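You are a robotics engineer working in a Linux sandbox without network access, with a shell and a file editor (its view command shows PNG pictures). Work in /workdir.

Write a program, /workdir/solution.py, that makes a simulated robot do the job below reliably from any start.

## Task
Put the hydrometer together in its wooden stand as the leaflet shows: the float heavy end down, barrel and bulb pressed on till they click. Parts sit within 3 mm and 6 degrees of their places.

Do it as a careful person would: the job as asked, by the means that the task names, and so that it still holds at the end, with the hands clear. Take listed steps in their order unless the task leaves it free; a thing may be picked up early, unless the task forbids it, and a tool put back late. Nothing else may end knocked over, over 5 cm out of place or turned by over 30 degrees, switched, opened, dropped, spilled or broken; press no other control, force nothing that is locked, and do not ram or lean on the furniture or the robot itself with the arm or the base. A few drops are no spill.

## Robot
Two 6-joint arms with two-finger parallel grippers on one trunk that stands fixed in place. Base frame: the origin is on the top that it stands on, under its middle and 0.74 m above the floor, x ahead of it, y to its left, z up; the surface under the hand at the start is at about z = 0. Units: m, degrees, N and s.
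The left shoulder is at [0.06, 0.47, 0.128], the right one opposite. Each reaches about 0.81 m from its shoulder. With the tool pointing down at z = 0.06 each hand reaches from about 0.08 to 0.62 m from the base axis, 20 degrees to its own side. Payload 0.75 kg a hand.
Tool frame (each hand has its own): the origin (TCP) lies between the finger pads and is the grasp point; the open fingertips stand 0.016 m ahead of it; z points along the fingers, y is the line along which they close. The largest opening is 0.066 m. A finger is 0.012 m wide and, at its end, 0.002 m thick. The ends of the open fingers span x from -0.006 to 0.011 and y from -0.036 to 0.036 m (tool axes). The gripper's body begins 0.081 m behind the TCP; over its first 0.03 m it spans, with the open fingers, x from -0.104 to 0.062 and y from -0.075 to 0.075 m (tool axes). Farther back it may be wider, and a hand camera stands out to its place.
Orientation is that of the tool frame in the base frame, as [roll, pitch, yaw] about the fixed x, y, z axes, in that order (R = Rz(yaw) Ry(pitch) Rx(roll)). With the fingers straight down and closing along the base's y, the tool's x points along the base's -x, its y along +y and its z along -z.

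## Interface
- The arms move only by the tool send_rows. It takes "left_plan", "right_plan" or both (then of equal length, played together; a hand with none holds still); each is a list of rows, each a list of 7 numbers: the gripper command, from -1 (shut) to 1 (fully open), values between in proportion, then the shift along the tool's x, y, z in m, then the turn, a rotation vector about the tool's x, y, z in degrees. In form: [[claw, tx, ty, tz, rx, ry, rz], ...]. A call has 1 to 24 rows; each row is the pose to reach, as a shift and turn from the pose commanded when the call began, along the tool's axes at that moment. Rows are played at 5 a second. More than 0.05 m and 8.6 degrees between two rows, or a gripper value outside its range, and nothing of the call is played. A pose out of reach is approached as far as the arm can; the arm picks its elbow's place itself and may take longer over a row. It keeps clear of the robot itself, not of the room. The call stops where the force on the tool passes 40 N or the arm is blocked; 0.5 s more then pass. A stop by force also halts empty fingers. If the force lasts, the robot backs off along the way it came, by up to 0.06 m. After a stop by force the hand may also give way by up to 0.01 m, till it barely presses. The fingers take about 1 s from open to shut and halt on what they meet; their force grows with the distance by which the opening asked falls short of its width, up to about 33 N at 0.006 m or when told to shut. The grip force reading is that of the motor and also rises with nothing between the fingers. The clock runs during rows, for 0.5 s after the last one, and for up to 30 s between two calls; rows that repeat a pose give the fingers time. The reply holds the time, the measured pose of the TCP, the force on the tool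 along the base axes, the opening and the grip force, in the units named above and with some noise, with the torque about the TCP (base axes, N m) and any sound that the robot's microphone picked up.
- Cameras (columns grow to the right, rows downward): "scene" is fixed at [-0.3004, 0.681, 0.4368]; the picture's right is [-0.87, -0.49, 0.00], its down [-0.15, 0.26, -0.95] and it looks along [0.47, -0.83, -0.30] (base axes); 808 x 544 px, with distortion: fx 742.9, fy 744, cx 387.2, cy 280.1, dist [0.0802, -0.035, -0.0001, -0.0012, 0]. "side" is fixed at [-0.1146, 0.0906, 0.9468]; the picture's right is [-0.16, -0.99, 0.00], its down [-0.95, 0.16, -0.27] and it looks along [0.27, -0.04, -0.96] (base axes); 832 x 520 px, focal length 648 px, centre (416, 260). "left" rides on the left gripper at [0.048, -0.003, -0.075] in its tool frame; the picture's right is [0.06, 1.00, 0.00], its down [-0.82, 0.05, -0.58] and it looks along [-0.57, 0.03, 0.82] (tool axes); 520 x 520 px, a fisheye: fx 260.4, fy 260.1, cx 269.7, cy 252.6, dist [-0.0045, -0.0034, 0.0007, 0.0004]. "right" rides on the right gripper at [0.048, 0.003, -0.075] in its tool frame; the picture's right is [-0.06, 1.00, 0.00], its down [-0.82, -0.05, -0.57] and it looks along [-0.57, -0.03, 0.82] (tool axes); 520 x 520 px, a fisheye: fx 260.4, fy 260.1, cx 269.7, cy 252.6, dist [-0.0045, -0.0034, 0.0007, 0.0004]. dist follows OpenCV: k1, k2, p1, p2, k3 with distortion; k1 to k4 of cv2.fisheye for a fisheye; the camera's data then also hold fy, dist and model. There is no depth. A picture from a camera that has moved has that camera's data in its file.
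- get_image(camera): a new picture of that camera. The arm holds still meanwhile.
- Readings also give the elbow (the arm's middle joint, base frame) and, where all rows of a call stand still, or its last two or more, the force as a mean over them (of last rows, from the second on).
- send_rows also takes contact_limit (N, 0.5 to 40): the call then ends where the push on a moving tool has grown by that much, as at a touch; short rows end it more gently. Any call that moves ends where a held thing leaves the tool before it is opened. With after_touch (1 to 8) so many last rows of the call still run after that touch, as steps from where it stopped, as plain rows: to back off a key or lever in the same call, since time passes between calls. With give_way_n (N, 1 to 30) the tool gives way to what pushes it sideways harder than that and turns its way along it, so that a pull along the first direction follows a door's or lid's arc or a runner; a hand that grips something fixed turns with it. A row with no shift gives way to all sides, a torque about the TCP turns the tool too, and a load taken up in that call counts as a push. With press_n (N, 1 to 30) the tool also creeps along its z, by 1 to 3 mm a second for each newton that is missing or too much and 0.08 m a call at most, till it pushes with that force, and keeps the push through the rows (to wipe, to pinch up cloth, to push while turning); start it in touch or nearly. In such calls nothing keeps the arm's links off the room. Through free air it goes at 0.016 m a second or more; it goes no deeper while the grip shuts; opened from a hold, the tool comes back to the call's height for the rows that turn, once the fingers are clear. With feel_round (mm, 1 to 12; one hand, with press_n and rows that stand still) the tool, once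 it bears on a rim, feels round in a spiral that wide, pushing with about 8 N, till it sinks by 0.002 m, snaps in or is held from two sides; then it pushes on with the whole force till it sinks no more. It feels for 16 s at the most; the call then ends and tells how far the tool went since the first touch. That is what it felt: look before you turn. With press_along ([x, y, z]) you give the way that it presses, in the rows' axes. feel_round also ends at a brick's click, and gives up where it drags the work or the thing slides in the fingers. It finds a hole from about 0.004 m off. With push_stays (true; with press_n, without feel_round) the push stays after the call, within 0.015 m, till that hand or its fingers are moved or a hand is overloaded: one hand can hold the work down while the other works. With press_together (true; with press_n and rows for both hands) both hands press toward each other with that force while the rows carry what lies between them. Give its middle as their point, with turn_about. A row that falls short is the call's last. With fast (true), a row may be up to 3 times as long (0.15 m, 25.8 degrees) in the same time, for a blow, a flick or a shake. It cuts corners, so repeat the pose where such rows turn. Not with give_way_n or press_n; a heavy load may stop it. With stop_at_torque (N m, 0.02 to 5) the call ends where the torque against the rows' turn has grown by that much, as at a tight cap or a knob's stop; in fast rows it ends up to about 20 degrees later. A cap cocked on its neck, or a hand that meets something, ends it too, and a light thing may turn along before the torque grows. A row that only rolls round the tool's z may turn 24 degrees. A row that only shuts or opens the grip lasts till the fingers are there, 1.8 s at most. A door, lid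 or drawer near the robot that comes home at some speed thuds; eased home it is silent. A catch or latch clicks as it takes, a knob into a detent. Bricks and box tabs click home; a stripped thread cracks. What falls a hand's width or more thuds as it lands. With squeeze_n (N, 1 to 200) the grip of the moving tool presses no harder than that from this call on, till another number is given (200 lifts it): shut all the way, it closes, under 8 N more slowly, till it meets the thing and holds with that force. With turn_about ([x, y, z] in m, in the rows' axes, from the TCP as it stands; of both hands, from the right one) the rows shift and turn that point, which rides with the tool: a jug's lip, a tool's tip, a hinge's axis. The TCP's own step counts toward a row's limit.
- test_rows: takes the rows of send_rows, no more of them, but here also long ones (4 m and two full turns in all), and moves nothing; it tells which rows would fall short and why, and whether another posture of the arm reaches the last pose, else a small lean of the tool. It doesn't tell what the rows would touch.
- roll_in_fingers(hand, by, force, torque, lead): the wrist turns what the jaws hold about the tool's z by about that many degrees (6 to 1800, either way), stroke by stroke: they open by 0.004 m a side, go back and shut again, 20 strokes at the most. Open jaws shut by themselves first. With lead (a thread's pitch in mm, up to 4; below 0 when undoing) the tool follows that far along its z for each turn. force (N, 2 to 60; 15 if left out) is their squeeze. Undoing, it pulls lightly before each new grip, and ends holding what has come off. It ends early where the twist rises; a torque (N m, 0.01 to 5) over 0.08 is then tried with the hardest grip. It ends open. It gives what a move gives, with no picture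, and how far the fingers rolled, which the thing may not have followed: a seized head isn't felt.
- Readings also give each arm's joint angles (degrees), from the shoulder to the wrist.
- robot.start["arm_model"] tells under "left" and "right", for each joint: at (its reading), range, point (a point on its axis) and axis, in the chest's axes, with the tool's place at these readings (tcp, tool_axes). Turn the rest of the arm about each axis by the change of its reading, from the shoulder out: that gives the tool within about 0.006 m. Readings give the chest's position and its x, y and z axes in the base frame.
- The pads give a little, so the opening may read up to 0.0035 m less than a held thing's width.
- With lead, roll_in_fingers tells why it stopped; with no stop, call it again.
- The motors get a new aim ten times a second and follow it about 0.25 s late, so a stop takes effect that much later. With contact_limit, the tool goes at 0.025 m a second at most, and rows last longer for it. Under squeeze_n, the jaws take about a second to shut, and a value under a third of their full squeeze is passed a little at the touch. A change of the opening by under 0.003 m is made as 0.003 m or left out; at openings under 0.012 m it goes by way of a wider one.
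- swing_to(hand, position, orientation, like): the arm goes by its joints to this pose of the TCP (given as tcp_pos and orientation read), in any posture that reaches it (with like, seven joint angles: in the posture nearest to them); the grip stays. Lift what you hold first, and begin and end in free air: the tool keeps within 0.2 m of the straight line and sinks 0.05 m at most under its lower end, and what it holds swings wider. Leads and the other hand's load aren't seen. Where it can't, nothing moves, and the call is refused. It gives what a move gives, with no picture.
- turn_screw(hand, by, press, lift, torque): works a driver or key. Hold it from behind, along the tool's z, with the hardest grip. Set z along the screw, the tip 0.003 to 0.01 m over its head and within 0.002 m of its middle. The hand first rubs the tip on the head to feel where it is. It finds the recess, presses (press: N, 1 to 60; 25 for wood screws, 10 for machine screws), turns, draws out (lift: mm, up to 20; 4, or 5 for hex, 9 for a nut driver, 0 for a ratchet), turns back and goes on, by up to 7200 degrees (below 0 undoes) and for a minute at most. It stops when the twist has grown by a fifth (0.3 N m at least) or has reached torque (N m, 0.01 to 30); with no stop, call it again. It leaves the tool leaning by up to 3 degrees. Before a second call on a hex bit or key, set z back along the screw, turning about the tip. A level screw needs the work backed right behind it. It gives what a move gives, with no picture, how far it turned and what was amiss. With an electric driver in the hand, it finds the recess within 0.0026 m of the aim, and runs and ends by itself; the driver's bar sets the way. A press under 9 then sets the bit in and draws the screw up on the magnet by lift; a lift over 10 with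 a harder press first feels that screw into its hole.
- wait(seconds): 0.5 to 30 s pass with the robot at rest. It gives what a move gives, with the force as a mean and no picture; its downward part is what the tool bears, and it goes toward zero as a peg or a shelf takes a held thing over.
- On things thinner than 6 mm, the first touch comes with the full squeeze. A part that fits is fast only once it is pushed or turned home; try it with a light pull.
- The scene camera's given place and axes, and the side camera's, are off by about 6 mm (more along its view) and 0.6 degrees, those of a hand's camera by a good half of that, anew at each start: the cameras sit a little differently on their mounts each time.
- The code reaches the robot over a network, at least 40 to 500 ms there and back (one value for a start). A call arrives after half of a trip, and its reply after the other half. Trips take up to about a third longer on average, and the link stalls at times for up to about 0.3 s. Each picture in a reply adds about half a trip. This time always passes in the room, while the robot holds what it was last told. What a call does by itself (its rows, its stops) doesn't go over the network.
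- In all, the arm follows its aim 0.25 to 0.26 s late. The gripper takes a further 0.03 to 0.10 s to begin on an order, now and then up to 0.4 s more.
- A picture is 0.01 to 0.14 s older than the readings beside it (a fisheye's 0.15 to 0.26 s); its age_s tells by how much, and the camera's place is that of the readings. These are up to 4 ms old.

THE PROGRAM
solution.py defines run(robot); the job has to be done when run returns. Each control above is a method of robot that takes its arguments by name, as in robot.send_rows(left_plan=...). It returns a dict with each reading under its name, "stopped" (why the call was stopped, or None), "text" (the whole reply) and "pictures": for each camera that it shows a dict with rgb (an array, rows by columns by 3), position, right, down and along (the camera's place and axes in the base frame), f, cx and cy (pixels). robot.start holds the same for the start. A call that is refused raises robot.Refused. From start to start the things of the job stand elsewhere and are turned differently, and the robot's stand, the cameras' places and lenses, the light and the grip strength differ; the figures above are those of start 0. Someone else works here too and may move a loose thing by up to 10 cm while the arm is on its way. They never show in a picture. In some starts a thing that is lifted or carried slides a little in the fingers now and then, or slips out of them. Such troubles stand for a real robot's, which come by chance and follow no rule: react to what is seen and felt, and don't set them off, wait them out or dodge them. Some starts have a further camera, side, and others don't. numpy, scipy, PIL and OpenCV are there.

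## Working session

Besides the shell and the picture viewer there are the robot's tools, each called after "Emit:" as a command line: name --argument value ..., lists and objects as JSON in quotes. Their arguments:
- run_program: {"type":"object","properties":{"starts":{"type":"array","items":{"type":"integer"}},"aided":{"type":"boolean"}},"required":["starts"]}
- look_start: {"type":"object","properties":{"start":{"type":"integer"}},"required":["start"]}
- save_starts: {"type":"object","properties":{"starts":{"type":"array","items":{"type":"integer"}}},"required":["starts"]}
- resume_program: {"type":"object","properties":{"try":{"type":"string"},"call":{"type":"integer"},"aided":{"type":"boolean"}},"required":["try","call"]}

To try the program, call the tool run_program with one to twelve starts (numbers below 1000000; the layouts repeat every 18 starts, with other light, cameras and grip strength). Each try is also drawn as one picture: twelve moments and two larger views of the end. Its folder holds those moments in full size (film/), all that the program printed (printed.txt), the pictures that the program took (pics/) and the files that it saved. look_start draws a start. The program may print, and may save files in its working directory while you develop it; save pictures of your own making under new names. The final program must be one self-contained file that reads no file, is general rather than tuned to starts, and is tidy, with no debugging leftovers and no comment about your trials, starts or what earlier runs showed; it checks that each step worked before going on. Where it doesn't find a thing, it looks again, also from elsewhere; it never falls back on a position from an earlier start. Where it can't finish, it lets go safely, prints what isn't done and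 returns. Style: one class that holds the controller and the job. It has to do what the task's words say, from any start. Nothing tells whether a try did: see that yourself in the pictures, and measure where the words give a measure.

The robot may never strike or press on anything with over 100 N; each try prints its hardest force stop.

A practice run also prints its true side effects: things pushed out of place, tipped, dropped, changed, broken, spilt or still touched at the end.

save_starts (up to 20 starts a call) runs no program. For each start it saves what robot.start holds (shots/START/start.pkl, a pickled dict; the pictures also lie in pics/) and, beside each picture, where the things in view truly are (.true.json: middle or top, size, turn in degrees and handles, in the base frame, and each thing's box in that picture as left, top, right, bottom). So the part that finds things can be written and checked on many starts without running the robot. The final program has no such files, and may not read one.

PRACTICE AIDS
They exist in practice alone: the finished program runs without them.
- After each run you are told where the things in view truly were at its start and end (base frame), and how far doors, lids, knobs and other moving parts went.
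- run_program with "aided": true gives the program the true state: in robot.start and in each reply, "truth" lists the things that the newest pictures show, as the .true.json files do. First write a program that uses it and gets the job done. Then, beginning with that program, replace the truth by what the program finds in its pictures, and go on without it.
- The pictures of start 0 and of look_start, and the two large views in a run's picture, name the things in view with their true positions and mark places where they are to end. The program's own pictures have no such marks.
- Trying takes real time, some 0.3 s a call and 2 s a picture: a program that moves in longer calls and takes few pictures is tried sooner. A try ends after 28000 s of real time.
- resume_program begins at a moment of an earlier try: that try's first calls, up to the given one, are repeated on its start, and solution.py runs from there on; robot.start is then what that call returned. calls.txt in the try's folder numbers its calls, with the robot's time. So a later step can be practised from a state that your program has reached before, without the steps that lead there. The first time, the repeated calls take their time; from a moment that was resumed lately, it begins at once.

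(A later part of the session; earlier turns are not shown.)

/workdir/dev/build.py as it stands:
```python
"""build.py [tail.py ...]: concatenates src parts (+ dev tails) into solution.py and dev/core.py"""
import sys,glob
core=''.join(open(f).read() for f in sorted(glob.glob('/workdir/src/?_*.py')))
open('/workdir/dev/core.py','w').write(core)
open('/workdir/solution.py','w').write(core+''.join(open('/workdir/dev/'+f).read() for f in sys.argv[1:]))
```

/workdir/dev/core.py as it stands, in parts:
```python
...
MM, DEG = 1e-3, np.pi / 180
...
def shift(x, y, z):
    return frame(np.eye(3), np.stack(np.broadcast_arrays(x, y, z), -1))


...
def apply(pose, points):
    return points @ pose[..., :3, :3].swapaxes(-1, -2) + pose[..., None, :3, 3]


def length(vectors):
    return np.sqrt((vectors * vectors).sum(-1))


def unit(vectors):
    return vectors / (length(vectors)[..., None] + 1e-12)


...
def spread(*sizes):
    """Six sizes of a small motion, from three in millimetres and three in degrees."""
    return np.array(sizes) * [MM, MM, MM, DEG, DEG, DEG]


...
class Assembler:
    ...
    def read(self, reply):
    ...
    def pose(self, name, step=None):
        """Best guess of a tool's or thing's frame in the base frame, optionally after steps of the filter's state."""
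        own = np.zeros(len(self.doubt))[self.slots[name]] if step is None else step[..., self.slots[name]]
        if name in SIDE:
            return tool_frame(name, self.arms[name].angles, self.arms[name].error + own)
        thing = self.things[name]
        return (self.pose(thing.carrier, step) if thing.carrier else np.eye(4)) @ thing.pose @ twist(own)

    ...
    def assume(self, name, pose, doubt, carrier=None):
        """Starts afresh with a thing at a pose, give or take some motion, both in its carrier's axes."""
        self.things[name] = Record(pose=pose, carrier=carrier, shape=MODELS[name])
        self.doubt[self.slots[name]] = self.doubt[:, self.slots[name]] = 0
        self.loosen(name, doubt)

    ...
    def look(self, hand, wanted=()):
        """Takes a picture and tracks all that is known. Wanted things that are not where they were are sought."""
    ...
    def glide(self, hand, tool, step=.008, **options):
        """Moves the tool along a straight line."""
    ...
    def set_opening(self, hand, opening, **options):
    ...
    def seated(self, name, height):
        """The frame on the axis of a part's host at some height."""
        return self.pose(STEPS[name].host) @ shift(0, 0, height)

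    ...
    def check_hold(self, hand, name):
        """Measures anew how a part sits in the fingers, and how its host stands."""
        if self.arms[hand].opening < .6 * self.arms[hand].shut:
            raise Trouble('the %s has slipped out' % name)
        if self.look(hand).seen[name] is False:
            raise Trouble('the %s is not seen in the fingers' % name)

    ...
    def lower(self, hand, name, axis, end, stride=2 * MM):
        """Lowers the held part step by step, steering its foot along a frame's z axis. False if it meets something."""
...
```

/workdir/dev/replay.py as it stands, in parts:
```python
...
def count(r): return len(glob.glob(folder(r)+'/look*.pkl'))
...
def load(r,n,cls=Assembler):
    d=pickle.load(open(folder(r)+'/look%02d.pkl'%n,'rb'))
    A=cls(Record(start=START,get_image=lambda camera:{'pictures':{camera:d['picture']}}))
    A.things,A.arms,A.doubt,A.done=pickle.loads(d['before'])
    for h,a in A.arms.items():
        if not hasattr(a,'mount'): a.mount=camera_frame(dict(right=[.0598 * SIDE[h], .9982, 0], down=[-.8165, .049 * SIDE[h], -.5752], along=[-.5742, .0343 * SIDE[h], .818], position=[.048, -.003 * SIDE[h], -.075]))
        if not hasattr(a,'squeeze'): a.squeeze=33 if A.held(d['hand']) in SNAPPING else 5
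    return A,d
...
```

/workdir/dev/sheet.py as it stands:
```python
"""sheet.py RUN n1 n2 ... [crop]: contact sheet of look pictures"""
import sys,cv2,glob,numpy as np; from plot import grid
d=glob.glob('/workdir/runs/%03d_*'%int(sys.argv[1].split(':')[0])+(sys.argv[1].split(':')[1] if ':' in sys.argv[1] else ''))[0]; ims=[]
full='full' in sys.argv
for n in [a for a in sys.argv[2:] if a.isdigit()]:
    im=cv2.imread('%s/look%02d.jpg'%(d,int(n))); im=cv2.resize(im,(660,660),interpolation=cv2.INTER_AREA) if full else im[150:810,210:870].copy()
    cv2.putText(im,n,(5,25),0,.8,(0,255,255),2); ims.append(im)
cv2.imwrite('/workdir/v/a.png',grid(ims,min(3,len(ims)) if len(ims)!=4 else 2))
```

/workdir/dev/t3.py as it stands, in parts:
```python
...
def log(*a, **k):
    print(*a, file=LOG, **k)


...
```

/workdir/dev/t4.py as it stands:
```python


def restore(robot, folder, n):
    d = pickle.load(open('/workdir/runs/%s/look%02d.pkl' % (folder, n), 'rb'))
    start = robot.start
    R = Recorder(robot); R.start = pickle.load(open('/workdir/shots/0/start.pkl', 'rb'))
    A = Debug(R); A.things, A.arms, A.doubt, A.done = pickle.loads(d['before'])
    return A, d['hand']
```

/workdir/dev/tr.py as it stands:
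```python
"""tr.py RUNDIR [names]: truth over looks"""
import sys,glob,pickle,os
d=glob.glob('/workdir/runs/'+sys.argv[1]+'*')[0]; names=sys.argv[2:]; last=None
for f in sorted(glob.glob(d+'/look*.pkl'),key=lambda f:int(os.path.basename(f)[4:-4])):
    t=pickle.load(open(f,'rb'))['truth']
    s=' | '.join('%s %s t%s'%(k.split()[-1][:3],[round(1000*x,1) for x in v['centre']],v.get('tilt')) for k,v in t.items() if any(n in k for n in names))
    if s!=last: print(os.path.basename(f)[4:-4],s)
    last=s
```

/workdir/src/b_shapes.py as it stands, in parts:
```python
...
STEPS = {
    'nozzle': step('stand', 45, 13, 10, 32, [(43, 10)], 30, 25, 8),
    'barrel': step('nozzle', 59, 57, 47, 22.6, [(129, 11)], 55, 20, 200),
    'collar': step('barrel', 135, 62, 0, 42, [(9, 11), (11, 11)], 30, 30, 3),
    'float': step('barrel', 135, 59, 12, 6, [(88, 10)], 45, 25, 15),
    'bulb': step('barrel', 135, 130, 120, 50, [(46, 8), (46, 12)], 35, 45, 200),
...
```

```bash
cd /workdir; for s in 030_start151 030_start152 029_start146 029_start147; do echo == $s; awk '/> pick float/,/> pick bulb/' runs/$s/log.txt | cut -c1-150; python dev/tr.py $s float barrel | tail -12; done
```

```text
== 030_start151
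> pick float c163 t238
  grip float () left c1.2 lean 45 az -159 open 26 at [59.  94.6  8.9]
  L35 c169 l sta+ lr+ sr+ noz+0.85/0 col+0.85/0 flo+0.87/0
  L36 c171 l sta+ lr+ sr+ col+0.79/0 flo+0.88/0
  L37 c176 l sta+ lr+ sr+ col+0.78/0 flo+0.86/0
  L38 c180 l sta+ lr+ sr+ col+0.86/1 flo+0.81/0 err [-1.6 -1.  -0.2] tilt 0.5/0.0 htilt 0.9/1.0
> insert left float c180 t268
  > enter left float c180 t268
    L39 c183 l sr+ bar+0.93/0 flo+0.78/0 err [-1.   0.4  1.1] tilt 0.9/1.0 htilt 1.0/1.0
    L40 c185 l sr+ bar+0.88/0 flo+0.78/0 err [-1.1 -0.6  1.1] tilt 0.6/0.0 htilt 1.0/1.0
    L41 c190 l sr+ bar+0.89/0 flo+0.78/0 err [-1.6 -0.5  1.4] tilt 0.6/0.0 htilt 1.0/1.0
    . foot float [ 0.2 -0.5  1.9] F 4.0
    . foot float [ 0.2 -0.9  0.9] F 3.7
    . foot float [ 0.4 -0.6 -2.7] F 2.8
    . foot float [ 0.5 -0.2 -5.3] F 2.5
  > plumb left float c195 t284
    L42 c209 l sr+ bar+0.94/1 col+0.69/0 flo+0.73/0 err [-1.3 -1.5  0.3] tilt 1.3/1.0 htilt 0.9/1.0
    . foot float [ 1.3 -0.6 51. ] F 2.4
    . foot float [ 1.2 -0.5 48.8] F 3.9
    . foot float [ 0.7 -1.  48. ] F 2.1
    L43 c221 l sr+ bar+0.94/0 col+0.73/0 flo+0.65/0 err [-1.4 -1.1  0.5] tilt 0.3/1.0 htilt 0.4/0.0
    . foot float [ 0.   0.9 51.7] F 2.7
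    . foot float [-0.   0.6 51.3] F 2.8
    . foot float [-0.1  0.1 50.3] F 4.1
    . foot float [-0.3 -0.5 48.6] F 2.0
    . foot float [-0.2 -0.4 46.8] F 2.4
  > confirm left float c228 t320
    L44 c229 l sta+ sr+ bar+0.94/0 col+0.74/0 flo+0.61/2
> pick bulb c229 t320
21 flo [54.0, 103.0, 56.0] t0 | bar [120.0, -17.0, 161.0] t1
22 flo [54.0, 103.0, 56.0] t0 | bar [120.0, -18.0, 150.0] t1
23 flo [54.0, 103.0, 56.0] t0 | bar [120.0, -18.0, 139.0] t1
24 flo [54.0, 103.0, 56.0] t0 | bar [120.0, -19.0, 125.0] t1
38 flo [54.0, 104.0, 100.0] t0 | bar [120.0, -19.0, 125.0] t1
39 flo [121.0, -17.0, 266.0] t1 | bar [120.0, -19.0, 125.0] t1
40 flo [119.0, -18.0, 251.0] t0 | bar [120.0, -19.0, 125.0] t1
41 flo [121.0, -16.0, 243.0] t0 | bar [120.0, -19.0, 125.0] t1
42 flo [121.0, -16.0, 177.0] t1 | bar [120.0, -19.0, 125.0] t1
43 flo [122.0, -20.0, 172.0] t1 | bar [120.0, -19.0, 125.0] t0
44 flo [118.0, -17.0, 117.0] t0 | bar [121.0, -20.0, 125.0] t0
52 flo [118.0, -17.0, 117.0] t0 | bar [120.0, -20.0, 125.0] t0
== 030_start152
> pick float c157 t247
  grip float () left c1.0 lean 35 az -145 open 26 at [132.7 131.2   8.9]
  L33 c163 l sta+ lr+ col+0.70/0 flo+0.89/0 bul+0.97/0
  L34 c165 l sta+ lr+ flo+0.89/0 bul+0.97/0
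  L35 c168 l sta+ lr+ flo+0.88/0 bul+0.94/0
  L36 c172 l sta+ lr+ noz+0.82/0 col+0.87/0 flo+0.79/0 bul+0.97/0 err [-0.9 -0.1  0.3] tilt 1.0/0.0 htilt 0.5/1.0
> insert left float c172 t276
  > enter left float c172 t276
    L37 c175 l sta+ sr+ bar+0.83/0 flo+0.81/1 err [-1.3 -0.3  0.8] tilt 0.6/1.0 htilt 0.6/1.0
    L38 c177 l sta+ sr+ bar+0.90/0 col+0.84/0 flo+0.80/0 err [-1.   0.2  0.4] tilt 0.3/1.0 htilt 0.6/1.0
    L39 c182 l sta+ sr+ bar+0.89/0 col+0.81/0 flo+0.79/0 err [-1.  -0.7  0.3] tilt 0.3/1.0 htilt 0.6/1.0
    . foot float [-0.3 -0.1  2.2] F 5.5
    . foot float [-0.3  0.6 -0.1] F 6.0
    . foot float [-0.5  0.4 -2.2] F 5.4
    . foot float [-0.6  0.5 -4. ] F 5.7
    . foot float [-0.2 -0.3 -5.8] F 5.4
  > plumb left float c187 t295
    L40 c201 l sta+ sr+ bar+0.95/0 col+0.75/0 flo+0.71/0 err [-0.8 -0.  -0. ] tilt 0.4/1.0 htilt 0.6/1.0
    . foot float [ 0.3 -0.3 51. ] F 3.4
    . foot float [ 0.5  0.  48.3] F 1.5
    . foot float [ 0.5 -0.6 48.2] F 2.8
    . foot float [ 0.4 -0.1 46.1] F 2.4
  > confirm left float c211 t325
    L41 c212 l sta+ sr+ bar+0.93/0 col+0.70/0 flo+0.69/0
> pick bulb c212 t325
20 flo [140.0, 135.0, 56.0] t0 | bar [12.0, -253.0, 129.0] t0
21 flo [140.0, 135.0, 56.0] t0 | bar [120.0, -19.0, 156.0] t1
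22 flo [140.0, 135.0, 56.0] t0 | bar [119.0, -17.0, 151.0] t1
23 flo [140.0, 135.0, 56.0] t0 | bar [119.0, -18.0, 138.0] t1
24 flo [140.0, 135.0, 56.0] t0 | bar [119.0, -19.0, 125.0] t1
36 flo [139.0, 136.0, 100.0] t0 | bar [119.0, -19.0, 125.0] t1
37 flo [119.0, -20.0, 262.0] t1 | bar [119.0, -19.0, 125.0] t1
38 flo [122.0, -20.0, 252.0] t1 | bar [119.0, -19.0, 125.0] t1
39 flo [119.0, -18.0, 244.0] t1 | bar [119.0, -19.0, 125.0] t1
40 flo [120.0, -19.0, 177.0] t1 | bar [119.0, -19.0, 125.0] t1
41 flo [121.0, -18.0, 117.0] t0 | bar [120.0, -19.0, 125.0] t0
49 flo [120.0, -18.0, 117.0] t0 | bar [120.0, -19.0, 125.0] t0
== 029_start146
> pick float c191 t403
  grip float () left c0.9 lean 35 az -145 open 26 at [116.4 152.    9.1]
  L46 c195 l sta+ lr+ noz+0.81/0 col+0.78/1 flo+0.86/0
  L47 c197 l sta+ lr+ flo+0.88/0
  L48 c202 l sta+ lr+ flo+0.86/0
  L49 c206 l sta+ lr+ col+0.79/0 flo+0.77/0 err [ 1.2 -0.8  0.3] tilt 0.6/0.0 htilt 0.2/0.0
> insert left float c206 t433
  > enter left float c206 t433
    L50 c209 l sta+ bar+0.83/0 col+0.80/0 flo+0.82/1 err [ 0.4 -0.6  1.1] tilt 0.2/1.0 htilt 0.2/0.0
    L51 c211 l sta+ bar+0.80/0 col+0.69/0 flo+0.81/0 err [-0.3 -0.6  1. ] tilt 0.3/1.0 htilt 0.2/0.0
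    L52 c216 l sta+ bar+0.86/0 col+0.75/0 flo+0.77/0 err [-0.2 -0.3  0.3] tilt 0.2/1.0 htilt 0.2/0.0
    . foot float [-0.6  0.9  0.6] F 5.7
    . foot float [-0.2  0.7  0.7] F 3.7
    . foot float [-0.1 -0.5  0.7] F 3.7
    . foot float [-0.1 -0.7 -5. ] F 5.6
  > plumb left float c220 t454
    L53 c233 l sta+ bar+0.94/1 col+0.62/0 flo+0.69/0 err [ 0.2 -0.6 -0.9] tilt 0.4/1.0 htilt 0.3/0.0
    . foot float [-0.3  0.3 51.5] F 2.5
    . foot float [-0.6  0.4 50.8] F 3.1
    . foot float [-0.4 -0.  49.5] F 3.5
    . foot float [ 0.1  0.4 47.3] F 2.3
  > confirm left float c242 t487
    L54 c243 l sta+ bar+0.90/0 col+0.63/0 flo+0.61/0
> pick bulb c243 t487
01 flo [119.0, 158.0, 56.0] t0 | bar [37.0, -259.0, 76.0] t0
33 flo [119.0, 158.0, 56.0] t0 | bar [35.0, -260.0, 132.0] t0
34 flo [119.0, 158.0, 56.0] t0 | bar [118.0, -17.0, 162.0] t1
35 flo [119.0, 158.0, 56.0] t0 | bar [120.0, -18.0, 150.0] t1
36 flo [119.0, 158.0, 56.0] t0 | bar [119.0, -18.0, 139.0] t1
37 flo [119.0, 158.0, 56.0] t0 | bar [120.0, -20.0, 125.0] t0
49 flo [119.0, 161.0, 100.0] t0 | bar [120.0, -20.0, 125.0] t0
50 flo [119.0, -20.0, 263.0] t1 | bar [120.0, -20.0, 125.0] t0
51 flo [123.0, -20.0, 250.0] t1 | bar [120.0, -20.0, 125.0] t0
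52 flo [120.0, -20.0, 244.0] t1 | bar [120.0, -20.0, 125.0] t0
53 flo [120.0, -19.0, 176.0] t1 | bar [120.0, -20.0, 124.0] t0
54 flo [120.0, -18.0, 117.0] t0 | bar [120.0, -20.0, 125.0] t0
== 029_start147
> pick float c147 t241
  grip float () right c0.9 lean 35 az 138 open 26 at [160.5 139.9   9. ]
  L33 c153 r sta+ lr+ flo+0.81/0 bul+0.93/1
  L34 c155 r lr+ flo+0.83/0 bul+0.94/0
  L35 c160 r lr+ flo+0.77/0 bul+0.93/0
  L36 c164 r lr+ flo+0.80/1 bul-0.25/3 err [-0.8  1.4  0.2] tilt 0.6/0.0 htilt 0.7/1.0
> insert right float c164 t271
  > enter right float c164 t271
    L37 c167 r sta+ lr+ bar+0.76/0 col+0.66/0 flo+0.73/0 bul-0.43/0 err [-0.1  0.8  0.9] tilt 0.6/1.0 htilt 0.6/1.0
    L38 c169 r sta+ lr+ bar+0.74/0 col+0.67/0 flo+0.76/0 bul-0.41/0 err [-0.3  1.3  0.9] tilt 0.5/1.0 htilt 0.6/1.0
    . foot float [0.1 0.4 3. ] F 3.5
    L39 c176 r sta+ lr+ bar+0.80/0 col+0.56/0 flo+0.80/0 bul-0.41/0 err [-0.2  1.1  0.8] tilt 0.4/0.0 htilt 0.7/1.0
    . foot float [0.4 0.  0.2] F 3.3
    . foot float [-0.3 -0.1 -1.3] F 3.8
    . foot float [-0.2 -0.3 -3.7] F 3.3
    . foot float [-0.1 -0.2 -5.2] F 2.6
  > plumb right float c180 t290
    L40 c194 r sta+ lr+ bar+0.89/0 col+0.53/0 flo+0.63/0 bul-0.39/0 err [-0.3  0.8 -0. ] tilt 1.1/1.0 htilt 0.6/1.0
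    . foot float [-0.1  0.2 50.9] F 3.1
    . foot float [-0.1 -0.2 48.5] F 1.9
    . foot float [-0.2  0.6 48.3] F 2.3
    . foot float [-0.2  0.4 46.9] F 3.1
  > confirm right float c205 t320
    L41 c206 r sta+ lr+ bar+0.85/0 col-0.44/0 flo+0.53/0 bul-0.42/0
> pick bulb c206 t320
20 flo [169.0, 139.0, 56.0] t0 | bar [190.0, -226.0, 131.0] t0
21 flo [169.0, 139.0, 56.0] t0 | bar [117.0, -16.0, 155.0] t1
22 flo [169.0, 139.0, 56.0] t0 | bar [120.0, -18.0, 145.0] t1
23 flo [169.0, 139.0, 56.0] t0 | bar [117.0, -18.0, 140.0] t1
24 flo [169.0, 139.0, 56.0] t0 | bar [119.0, -20.0, 125.0] t1
36 flo [169.0, 138.0, 99.0] t0 | bar [119.0, -20.0, 125.0] t1
37 flo [118.0, -23.0, 264.0] t1 | bar [119.0, -20.0, 125.0] t1
38 flo [118.0, -21.0, 254.0] t1 | bar [119.0, -20.0, 125.0] t1
39 flo [119.0, -22.0, 242.0] t0 | bar [119.0, -20.0, 125.0] t1
40 flo [119.0, -22.0, 177.0] t1 | bar [119.0, -20.0, 125.0] t1
41 flo [119.0, -20.0, 117.0] t0 | bar [119.0, -20.0, 125.0] t1
49 flo [119.0, -20.0, 117.0] t0 | bar [119.0, -19.0, 125.0] t0
```

```bash
cd /workdir/dev; cat > flo.py <<'E'
"""flo.py RUN...: float offset at the end, in axes of the releasing hand"""
from replay import *
import re
for r in sys.argv[1:]:
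  for d in sorted(glob.glob('/workdir/runs/%03d_*'%int(r))):
    key='%s:%s'%(r,d.split('start')[-1]); log=open(d+'/log.txt').read()
    m=re.findall(r'> confirm (\w+) float.*\n\s+L(\d+)',log)
    if not m: continue
    hand,n=m[-1][0],int(m[-1][1])
    A,dd=load(key,n-1); T=A.pose(hand); y=unit(T[:3,Y]*(1,1,0)); x=unit(T[:3,Z]*(1,1,0))
    lean=np.degrees(np.arccos(-T[2,2])); tf=A.pose('float')[:3,2]
    A,dd=load(key,count(key)); A.look(dd['hand'])
    f=apply(A.pose('float'),np.array([[0,0,.0475]]))[0]; b=apply(A.pose('barrel'),np.array([[0,0,.0595]]))[0]
    t=dd['truth']; o=(f-b)/MM
    try: tr=(np.array(t['striped float']['centre'])-t['clear barrel']['centre'])[:2]/MM
    except KeyError: tr=np.zeros(2)*np.nan
    print(key,hand[0],'lean %.0f'%lean,'est',o[:2],'|%.1f|'%length(o[:2]),'true',tr,' along/across %.1f %.1f'%(o@x,o@y),' tilt al/ac %.1f %.1f'%(tf@x/DEG,tf@y/DEG))
E
python flo.py 29 30
```

```text
29:140 r lean 24 est [ 0.5 -0.7] |0.9| true [ 0. -1.]  along/across -0.9 0.1  tilt al/ac 0.9 0.8
29:141 r lean 25 est [ 0.5 -0.3] |0.5| true [0. 0.]  along/across -0.5 -0.1  tilt al/ac -0.0 0.0
29:142 r lean 25 est [-0.6 -0.2] |0.6| true [-1.  0.]  along/across -0.1 0.6  tilt al/ac -0.3 -0.0
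29:143 r lean 24 est [ 0.8 -0.1] |0.8| true [1. 0.]  along/across -0.6 -0.6  tilt al/ac -0.1 -0.0
29:144 r lean 24 est [ 0.5 -0.5] |0.7| true [0. 0.]  along/across -0.7 -0.0  tilt al/ac 0.4 -0.4
29:145 r lean 24 est [-0.2  0. ] |0.2| true [0. 0.]  along/across 0.2 0.1  tilt al/ac 0.3 0.4
29:146 l lean 34 est [0.3 0.8] |0.9| true [0. 2.]  along/across -0.6 -0.6  tilt al/ac -0.3 0.3
29:147 r lean 35 est [-0.2 -0.7] |0.7| true [ 0. -1.]  along/across -0.2 0.7  tilt al/ac -0.1 1.0
29:148 r lean 24 est [-0.  -0.8] |0.8| true [-1. -1.]  along/across -0.6 0.5  tilt al/ac 0.3 -0.2
29:149 r lean 24 est [-0.1 -0.7] |0.7| true [-1. -1.]  along/across -0.5 0.5  tilt al/ac 0.2 0.1
29:150 r lean 30 est [ 0.5 -0.3] |0.6| true [0. 0.]  along/across -0.6 0.1  tilt al/ac 0.2 -0.2
29:154 r lean 24 est [-0.7 -1.3] |1.5| true [ 0. -1.]  along/across -0.6 1.3  tilt al/ac 0.0 0.3
30:151 l lean 44 est [-1.7  2.5] |3.0| true [-2.  3.]  along/across -0.4 -3.0  tilt al/ac 0.0 0.3
30:152 l lean 34 est [-0.   1.1] |1.1| true [0. 1.]  along/across -0.5 -1.0  tilt al/ac 0.1 -0.4
30:153 r lean 25 est [ 0.3 -0.2] |0.4| true [1. 0.]  along/across -0.3 -0.0  tilt al/ac 0.2 -0.2
30:155 r lean 24 est [-0.5 -1. ] |1.1| true [ 0. -1.]  along/across -0.4 1.1  tilt al/ac 0.3 -0.4
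30:156 r lean 25 est [ 0.2 -0.3] |0.4| true [0. 0.]  along/across -0.4 0.0  tilt al/ac 0.2 0.1
30:157 r lean 25 est [ 0.  -0.7] |0.7| true [ 0. -1.]  along/across -0.5 0.5  tilt al/ac 0.1 0.1
30:158 r lean 25 est [ 0.6 -0.7] |0.9| true [0. 0.]  along/across -0.9 -0.0  tilt al/ac -0.2 -0.1
30:159 r lean 25 est [-0.3 -0.9] |0.9| true [0. 0.]  along/across -0.3 0.8  tilt al/ac 0.2 -0.1
30:160 r lean 24 est [0.3 0. ] |0.3| true [1. 0.]  along/across -0.0 -0.3  tilt al/ac -0.2 -0.1
30:161 r lean 25 est [-0.1 -1.3] |1.3| true [ 0. -1.]  along/across -1.0 0.9  tilt al/ac -1.3 -0.2
30:162 r lean 24 est [ 0.5 -0.7] |0.9| true [ 1. -1.]  along/across -0.9 0.1  tilt al/ac 0.7 -0.1
30:163 r lean 24 est [ 0.4 -0.5] |0.7| true [ 1. -1.]  along/across -0.7 0.1  tilt al/ac 0.4 0.4
```

```bash
cd /workdir; sed -n 218,232p runs/030_start151/calls.txt | cut -c1-400; cat dev/t7.py | head -60
```

```text
218 308.2 s send_rows
219 309.8 s send_rows
220 311.1 s send_rows
221 311.2 s get_image
222 312.7 s send_rows
223 313.6 s send_rows
224 314.6 s send_rows
225 315.6 s send_rows
226 316.6 s send_rows
227 317.8 s send_rows
228 320.2 s send_rows
229 320.2 s get_image
230 322.8 s send_rows
231 326.8 s send_rows
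232 326.8 s get_image


def run(robot):
    A = Debug(Recorder(robot)); A.survey(); rng = np.random.default_rng(1); out = []
    hand = 'left'; arm = A.arms[hand]; name = 'nozzle'; task = STEPS[name]; spot = task.grips[0]
    ARM_FEET[:] = [solid for y in (470, -470) for solid in (drum(100, 0, 60, 60, y), drum(62, 0, 170, 60, y), box(130, 100, 0, 70, -75, y))]
    c = A.hover(name); pose = A.pose(name); log(pose[:3, 3] / MM, arm.error[:6] / DEG)
    solids = A.obstacles(hand, (name,))
    for opening in (.052, .042):
        leans = np.arange(0, 105, 10) * DEG
        grips = shift(0, 0, spot.height) @ pointing(0, leans) @ inverse(spot.pad)
        tools = pose @ A.spins(name, pose) @ grips[:, None]
        ways = np.array([tools, tools @ shift(0, 0, -.02), tools @ shift(0, 0, -.05), shift(0, 0, task.lift) @ tools])
        costs = A.way_costs(hand, ways, opening, solids + placed(pose, MODELS[name].solids), finger_solids=solids)
        for i, j in zip(*np.nonzero(np.isfinite(costs))):
            T = tools[i, j]; q = A.angles_for(hand, T); up = A.angles_for(hand, T @ shift(0, 0, -.05))
            path = np.r_[np.linspace(arm.aim, up, 9)[1:], [q]]
            moves = untwist(inverse(tool_frame(hand, arm.aim)) @ tool_frame(hand, path))
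            rows = np.c_[np.full(len(path), 2 * opening / OPENING - 1), moves[:, :3], moves[:, 3:] / DEG].tolist()
            r = robot.test_rows(left_plan=rows)
            N = tool_frame(hand, q); balls = np.r_[HAND_BALLS + [0, 0, 0, 4 * MM], finger_balls(opening)]
            g = (distance([drum(115, 0, 90, 60, 470)], apply(N, balls[:, :3])) - balls[:, 3]).min()
            log('%.0f lean %.0f az %.0f c%.1f keep %.1f' % (opening / MM, leans[i] / DEG, np.degrees(np.arctan2(T[1, 2], T[0, 2])), costs[i, j], g / MM), q / DEG, r['text'][:120])
```

```bash
cd /workdir/dev; python sheet.py 30:151 42 43 44
```

```text
(no output)
```

View /workdir/v/a.png

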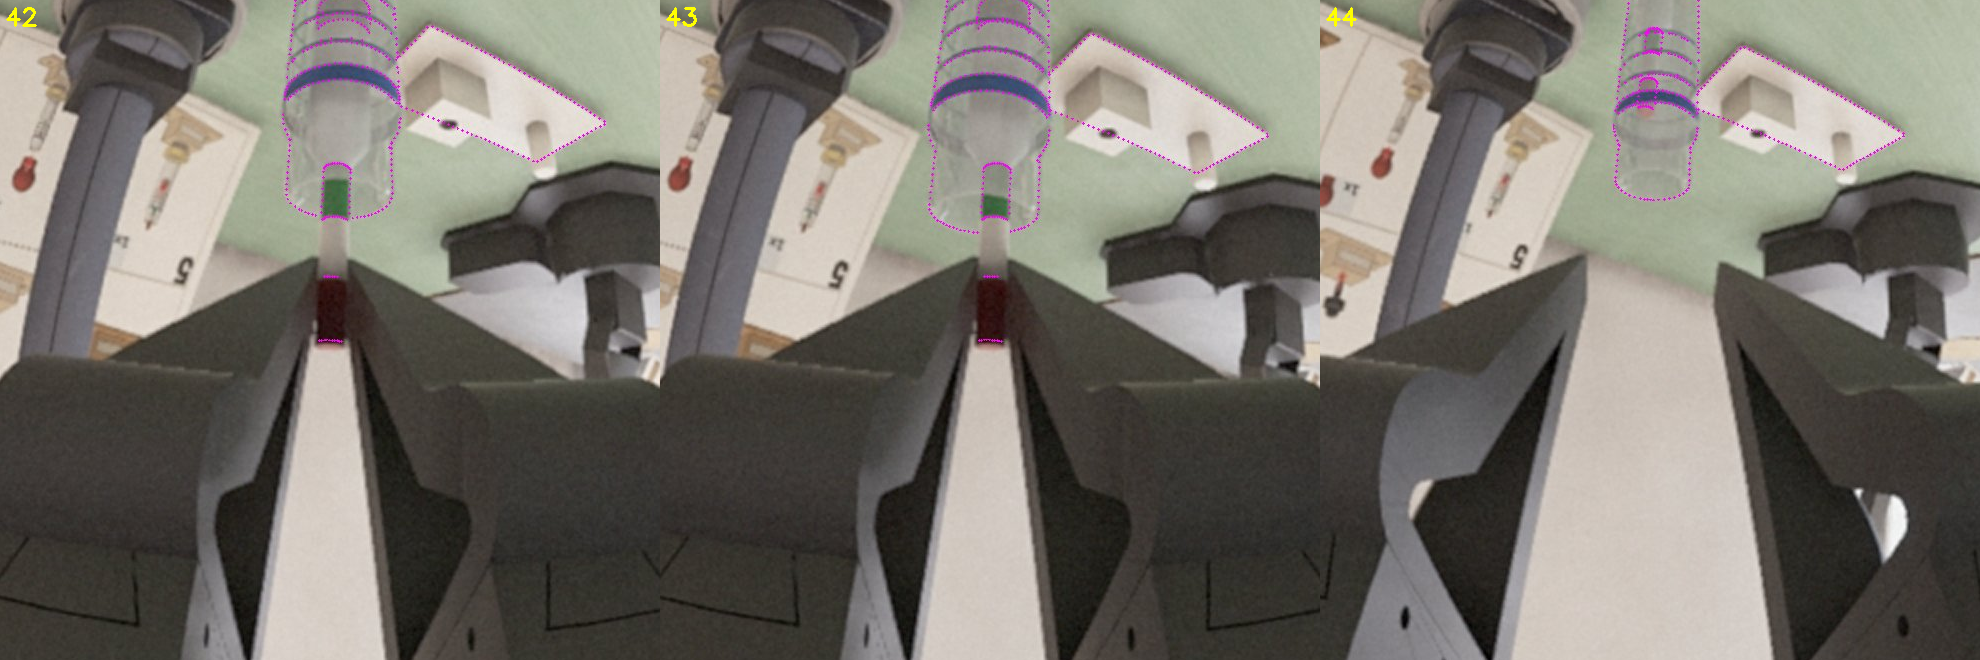

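```bash
cd /workdir; cat > dev/t8.py <<'E'


def run(robot):
    A, hand = restore(robot, '030_start151', 43); name = 'float'; task = STEPS[name]; R = A.robot
    def tell(w):
        A.look(hand); t = R.fresh
        log(w, 'tool', A.pose(hand)[:3, 3] / MM, 'F', A.arms[hand].force, 'w', A.arms[hand].opening, [(np.array(t[k]['centre']) / MM, t[k]['tilt']) for k in ('striped float', 'clear barrel') if k in t], 'est', A.pose('float')[:3, 3] / MM, A.pose('barrel')[:3, 3] / MM, A.pose('barrel')[:2, 2] / DEG)
    A.check_hold(hand, name)
    axis = shift(*A.seated(name, task.seat)[:3, 3] - (0, 0, task.seat))
    A.lower(hand, name, axis, task.release + MM)
    tell('lowered')
    A.assume(name, shift(0, 0, task.seat), spread(1, 1, 1, 1.5, 1.5, 20), task.host)
    A.set_opening(hand, .026)
    tell('opened')
    A.glide(hand, A.pose(hand) @ shift(0, 0, -.06))
    tell('back')
    print(open('log.txt').read())
E
python dev/build.py t3.py t4.py t8.py
```

```text
(no output)
```

Emit:
resume_program --try "030_start151" --call 220 --aided true

```text
start 151: the program ran to its end; ended at 322 s after 11 calls; force stops 0; side effects: none; picture: runs/031_start151/film.png
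truly, at the start (base frame, m): rubber nozzle middle [0.217, 0.096, 0.03], turned 165.0 degrees; yellow collar middle [0.173, -0.067, 0.011], turned -23.0 degrees; striped float middle [0.054, 0.103, 0.056], turned 100.0 degrees; clear barrel middle [0.07, -0.275, 0.076], turned 108.0 degrees; red rubber bulb middle [0.222, 0.307, 0.023], turned 58.0 degrees; long drying rack middle [0.038, 0.186, 0.02], turned 100.0 degrees; drying rack middle [0.056, -0.232, 0.025], turned 108.0 degrees
truly, at the end (base frame, m): rubber nozzle middle [0.12, -0.02, 0.04], turned 175.0 degrees; yellow collar middle [0.12, -0.019, 0.064], turned -82.0 degrees; striped float middle [0.121, -0.019, 0.117], turned 121.0 degrees; clear barrel middle [0.12, -0.02, 0.125], turned 39.0 degrees; red rubber bulb middle [0.222, 0.307, 0.023], turned 58.0 degrees; long drying rack middle [0.038, 0.187, 0.02], turned 100.0 degrees; drying rack middle [0.056, -0.232, 0.025], turned 108.0 degrees; leaflet middle [-0.181, 0.073, 0.133], turned 86.0 degrees
L1 c1 l sr+ bar+0.94/0 col+0.73/0 flo+0.65/0 err [-1.4 -1.2  0.3] tilt 0.3/1.0 htilt 0.4/0.0
L2 c7 l sta+ sr+ bar+0.95/2 col+0.69/0 flo+0.72/0 err [-0.6 -0.3 -0.1] tilt 1.2/1.0 htilt 0.4/1.0
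lowered tool [131.1 -24.7 211.1] F [ 0.3 -0.5  1.9] w 0.0053 [(array([121., -20., 163.]), 1), (array([120., -19., 125.]), 1)] est [125.8 -27.7 115.8] [125.5 -27.9  57.9] [-0.1  0.4]
L3 c9 l sta+ sr+ bar+0.94/4 col+0.60/1 flo+0.73/0
opened tool [130.4 -25.3 211.9] F [ 0.3 -0.1  3.8] w 0.0262 [(array([122., -20., 117.]), 2), (array([122., -22., 125.]), 2)] est [125.8 -28.5  69.8] [125.7 -28.4  57.9] [ 1.1 -1.5]
L4 c11 l sta+ sr+ bar+0.94/2 col+0.72/0 flo+0.75/0
back tool [162.9   2.6 251.6] F [ 0.3 -1.5 -4.1] w 0.0262 [(array([121., -19., 117.]), 0), (array([120., -20., 125.]), 0)] est [125.4 -28.1  69.8] [125.5 -28.2  57.9] [0. 0.]
```

```bash
cd /workdir; for s in 029_start141 030_start159 030_start161; do echo == $s; grep -B12 -A14 TROUBLE runs/$s/log.txt | cut -c1-170; done; echo; sed -n 1,30p runs/029_start146/log.txt | cut -c1-150
```

```text
== 029_start141
    . foot float [-0.2  0.5 45.9] F 2.6
  > confirm right float c215 t381
    L42 c216 r sta+ sr+ bar+0.86/0 col+0.81/0 flo+0.76/0 bul+0.94/0
> pick bulb c216 t381
  grip bulb () right c6.3 lean 55 az 172 open 66 at [ -19.2 -190.9   16.2]
  L43 c220 r lr+ bul+0.93/1
  L44 c222 r bul+0.85/1
  L45 c226 r bul+0.74/1
  L46 c230 r bul+0.76/1 err [-4.7  1.8  0.6] tilt 78.4/78.0 htilt 0.6/0.0
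> insert right bulb c230 t408
  > enter right bulb c230 t408
    L47 c234 r sr+ bar+0.95/1 flo-0.34/0 bul-0.47/25 err [ 0.4 -8.3  5.5] tilt 0.3/8.0 htilt 0.5/0.0
    TROUBLE the bulb is not seen in the fingers c234
> recover  c234 t418
> insert right bulb c236 t423
  > enter right bulb c236 t423
    L48 c238 r sr+ bar+0.95/0 flo-0.34/0 bul+0.65/23 err [ 0.9 -0.2  1.2] tilt 8.3/9.0 htilt 0.4/0.0
    > hook_on right bulb c238 t424
      . tool [177.8  27.8 271.9] foot [ 4.3  2.2 33.3] F [-2.6 -6.8 -3.9] w 46.9
      L49 c240 r sta+ bar+0.86/0 col+0.71/0 flo+0.69/0 bul+0.66/3 err [ 0.8 -0.5  1.6] tilt 20.2/20.0 htilt 0.4/0.0
      . tool [179.7  28.6 264.7] foot [ 5.8  2.5 26. ] F [2.1 5.5 2.7] w 46.9
      L50 c242 r sta+ bar+0.91/0 col+0.71/0 flo+0.67/0 bul+0.66/1 err [0.8 0.5 1.2] tilt 19.5/19.0 htilt 0.4/0.0
      . tool [180.5  27.8 255. ] foot [ 4.9  1.4 16.3] F [3.1 8.  3.2] w 46.9
      . tool [181.   20.5 253.9] foot [-2.4 -0.4 15.3] F [3.6 9.8 2.3] w 46.9
      . tool [181.8  15.2 252.2] foot [-2.7 -1.2 13.3] F [3.4 8.5 2.1] w 46.9
      . tool [181.1   9.4 250.9] foot [-2.2 -0.7 12.2] F [2.7 8.6 0.9] w 46.9
      . tool [181.5   5.4 246.6] foot [-1.4 -0.7  8.5] F [3.  7.8 1.4] w 46.9
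== 030_start159
    . tool [177.7  14.9 202.5] foot [ 4.9 -4.   6.4] F [ 0.5 -2.8  9.8] w 21.7
    . tool [177.   15.6 201.5] foot [ 3.1 -3.9  5.3] F [-0.8  1.9  9.9] w 21.7
    . tool [177.   15.7 201.1] foot [ 2.9 -3.8  4.9] F [-0.5 -0.6 14.2] w 21.7
  !! call 108 t 166.9 None [('heard', 'snap')]
    . tool [177.2  15.5 197.1] foot [ 2.3 -3.6  1. ] F [ 0.2 -0.8 17.9] w 21.7
    . tool [177.1  15.5 197.2] foot [ 2.  -3.8  1.1] F [-1.2  3.1 -3.8] w 21.7
  > confirm left barrel c111 t172
    L24 c112 l sta+ lr+ noz+1.00/0 bar+0.91/1 col+0.97/0 flo+0.88/0 bul+0.94/0
> pick collar c112 t172
  grip collar () right c2.9 lean 30 az -97 open 62 at [ 248.6 -191.9    0.3]
  L25 c117 r lr+ col+0.60/33
  L26 c119 r lr+ col-0.00/0
  TROUBLE the collar has moved c119
> recover  c119 t186
> pick collar c121 t190
  grip collar () right c3.2 lean 30 az -96 open 62 at [ 249.  -191.9   -0.4]
  L27 c124 r lr+ col-0.92/12
  > find collar c124 t194
    L28 c128 r sta+ lr+ sr+ noz+0.93/0 col+0.95/2 flo+0.83/0 bul+0.97/0
  grip collar () right c3.1 lean 30 az 110 open 62 at [236.9 -93.1  -0.2]
  L29 c131 r sta+ lr+ sr+ noz+0.94/0 bar+0.91/0 col+0.96/2
  L30 c133 r sta+ lr+ sr+ noz+0.83/0 bar+0.85/0 col+0.97/0
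  L31 c136 r sta+ sr+ noz+0.86/0 bar+0.70/0 col+0.94/1
  L32 c140 r sta+ lr+ sr+ noz+0.93/0 bar+0.86/0 col+0.92/0 err [-2.2  0.3  0.2] tilt 0.5/1.0 htilt 1.4/1.0
> insert right collar c140 t224
  > enter right collar c140 t224
    L33 c143 r sta+ sr+ noz+0.98/0 bar+0.89/3 col+0.81/0 err [-1.2  1.2  0.1] tilt 1.5/1.0 htilt 1.0/1.0
== 030_start161
    L41 c210 r sta+ sr+ bar+0.89/0 col+0.84/0 flo+0.79/0 bul+0.97/0
> pick bulb c210 t305
  grip bulb () right c7.1 lean 40 az 109 open 66 at [85.7 30.3 16.2]
  grip bulb (False,) right c5.1 lean 40 az 109 open 66 at [85.7 30.3 16.2]
  L42 c215 r sta+ sr+ bul+0.93/0
  L43 c217 r sta+ sr+ bul+0.87/0
  L44 c222 r sta+ sr+ bul+0.80/0
  L45 c226 r sta+ sr+ bul+0.80/3 err [-0.2 -0.5  0.7] tilt 76.1/77.0 htilt 1.0/1.0
> insert right bulb c226 t332
  > enter right bulb c226 t332
    L46 c231 r sta+ sr+ bar+0.95/0 col+0.83/0 flo+0.82/0 bul+0.74/18 err [ 1.7 -0.4  1.8] tilt 4.2/5.0 htilt 1.0/1.0
    > hook_on right bulb c231 t343
      TROUBLE the right arm cannot reach that far c231
> recover  c231 t343
> insert right bulb c234 t348
  > enter right bulb c234 t348
    L47 c236 r sta+ sr+ bar+0.95/0 col+0.69/0 flo+0.78/0 bul+0.75/8 err [-1.  -0.7  1.8] tilt 2.8/4.0 htilt 0.9/1.0
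    > hook_on right bulb c236 t351
      . tool [189.6  35.9 271.4] foot [ 4.4 -1.  32.5] F [-2.3 -8.6 -5.5] w 47.3
      L48 c238 r sta+ sr+ bar+0.85/0 col+0.82/0 flo+0.61/0 bul+0.74/1 err [-0.5 -0.1  1.3] tilt 19.1/20.0 htilt 1.0/1.0
      . tool [190.9  36.8 262.6] foot [ 5.2 -1.2 23.7] F [1.1 1.7 2.7] w 47.3
      L49 c240 r sta+ sr+ bar+0.89/0 col+0.80/0 flo+0.51/0 bul+0.75/1 err [-0.5 -0.2  2.4] tilt 19.2/20.0 htilt 1.1/1.0
      . tool [191.9  36.3 253.3] foot [ 4.3 -1.5 14.4] F [ 4.1 10.8  3.2] w 47.3
      . tool [191.6  28.6 255.6] foot [-2.6  1.2 16.8] F [ 3.4 10.7  2.5] w 47.3
      . tool [191.4  24.7 253.4] foot [-1.8  1.1 14. ] F [ 3.2 10.1  3.1] w 47.3
      . tool [192.   18.3 250.5] foot [-2.6  0.7 10.9] F [4.1 9.2 2.6] w 47.3
      . tool [193.   14.4 249.7] foot [-1.2 -0.2 10.5] F [3.  8.3 2.4] w 47.3

> survey  c0 t0
  L1 c8 l sta+ lr+ sr- noz+0.56/2 col+0.89/5 bul+0.51/1
  L2 c10 l sta+ lr+ sr- noz+0.98/2 col+0.86/0 bul+0.99/1
  L3 c12 l sta+ lr+ sr- noz+0.93/0 col+0.94/0 bul+0.98/0
  L4 c15 r sta+ lr+ sr- noz+0.89/1 col+0.75/0 bul+0.91/1
  L5 c17 r sta+ lr+ sr- noz+0.90/0 col+0.77/1 bul+0.94/0
  L6 c19 r sta+ lr+ sr- noz+0.91/0 col+0.77/0 bul+0.93/0
  > find barrel c19 t48
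    L7 c21 r bar-0.31/7
    L8 c24 r sta+ lr+ bar-0.30/6 col+0.89/0
    L9 c26 r sta+ lr+ noz+0.92/0 bar-0.30/0 col+0.81/0 bul+0.98/0
    L10 c29 r bar-0.18/0
    L11 c32 r sta+ lr+ noz+0.99/0 bar- col+0.81/0
    L12 c34 r sta+ noz+0.84/0 bar- col+0.77/0
    L13 c37 l sta+ lr+ noz+0.96/0 bar- col+0.85/1 bul+0.81/0
    L14 c40 r sta+ lr+ noz+0.94/0 bar- col+0.76/0 bul+0.94/0
    L15 c44 l sta+ lr+ bar- col+0.84/0
    L16 c46 l sta+ lr+ noz+0.96/0 bar- col+0.86/0 bul+0.97/0
    L17 c49 l lr+ bar- bul+0.96/0
    L18 c52 l sta+ lr+ noz+0.95/0 bar- col+0.78/0 bul+0.97/0
    L19 c55 l lr+ bar-
    L20 c58 r bar+0.21/7
  > find float c58 t171
    L21 c62 l sta+ lr+ col+0.85/0 flo+0.22/0
> pick nozzle c62 t184
  grip nozzle () right c0.5 lean 25 az 153 open 52 at [213.3  11.2   0.7]
  L22 c67 r sta+ lr+ noz+0.93/0 col+0.85/0 flo+0.89/0 bul+0.90/0
  L23 c69 r sta+ lr+ noz+0.87/0 col+0.88/1 flo+0.90/0 bul+0.90/0
  L24 c72 r sta+ lr+ noz+0.84/0 col+0.87/1 flo+0.84/0 bul+0.88/0
  L25 c77 r sta+ noz+0.95/1 bul+0.93/1 err [-2.5 -8.2  1.8] tilt 1.1/0.0
```

```bash
cd /workdir/dev; python sheet.py 29:146 4 5 6 7 9 20 full; cp ../v/a.png ../v/b.png;  python sheet.py 30:159 25 26 27 full
```

```text
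(no output)
```

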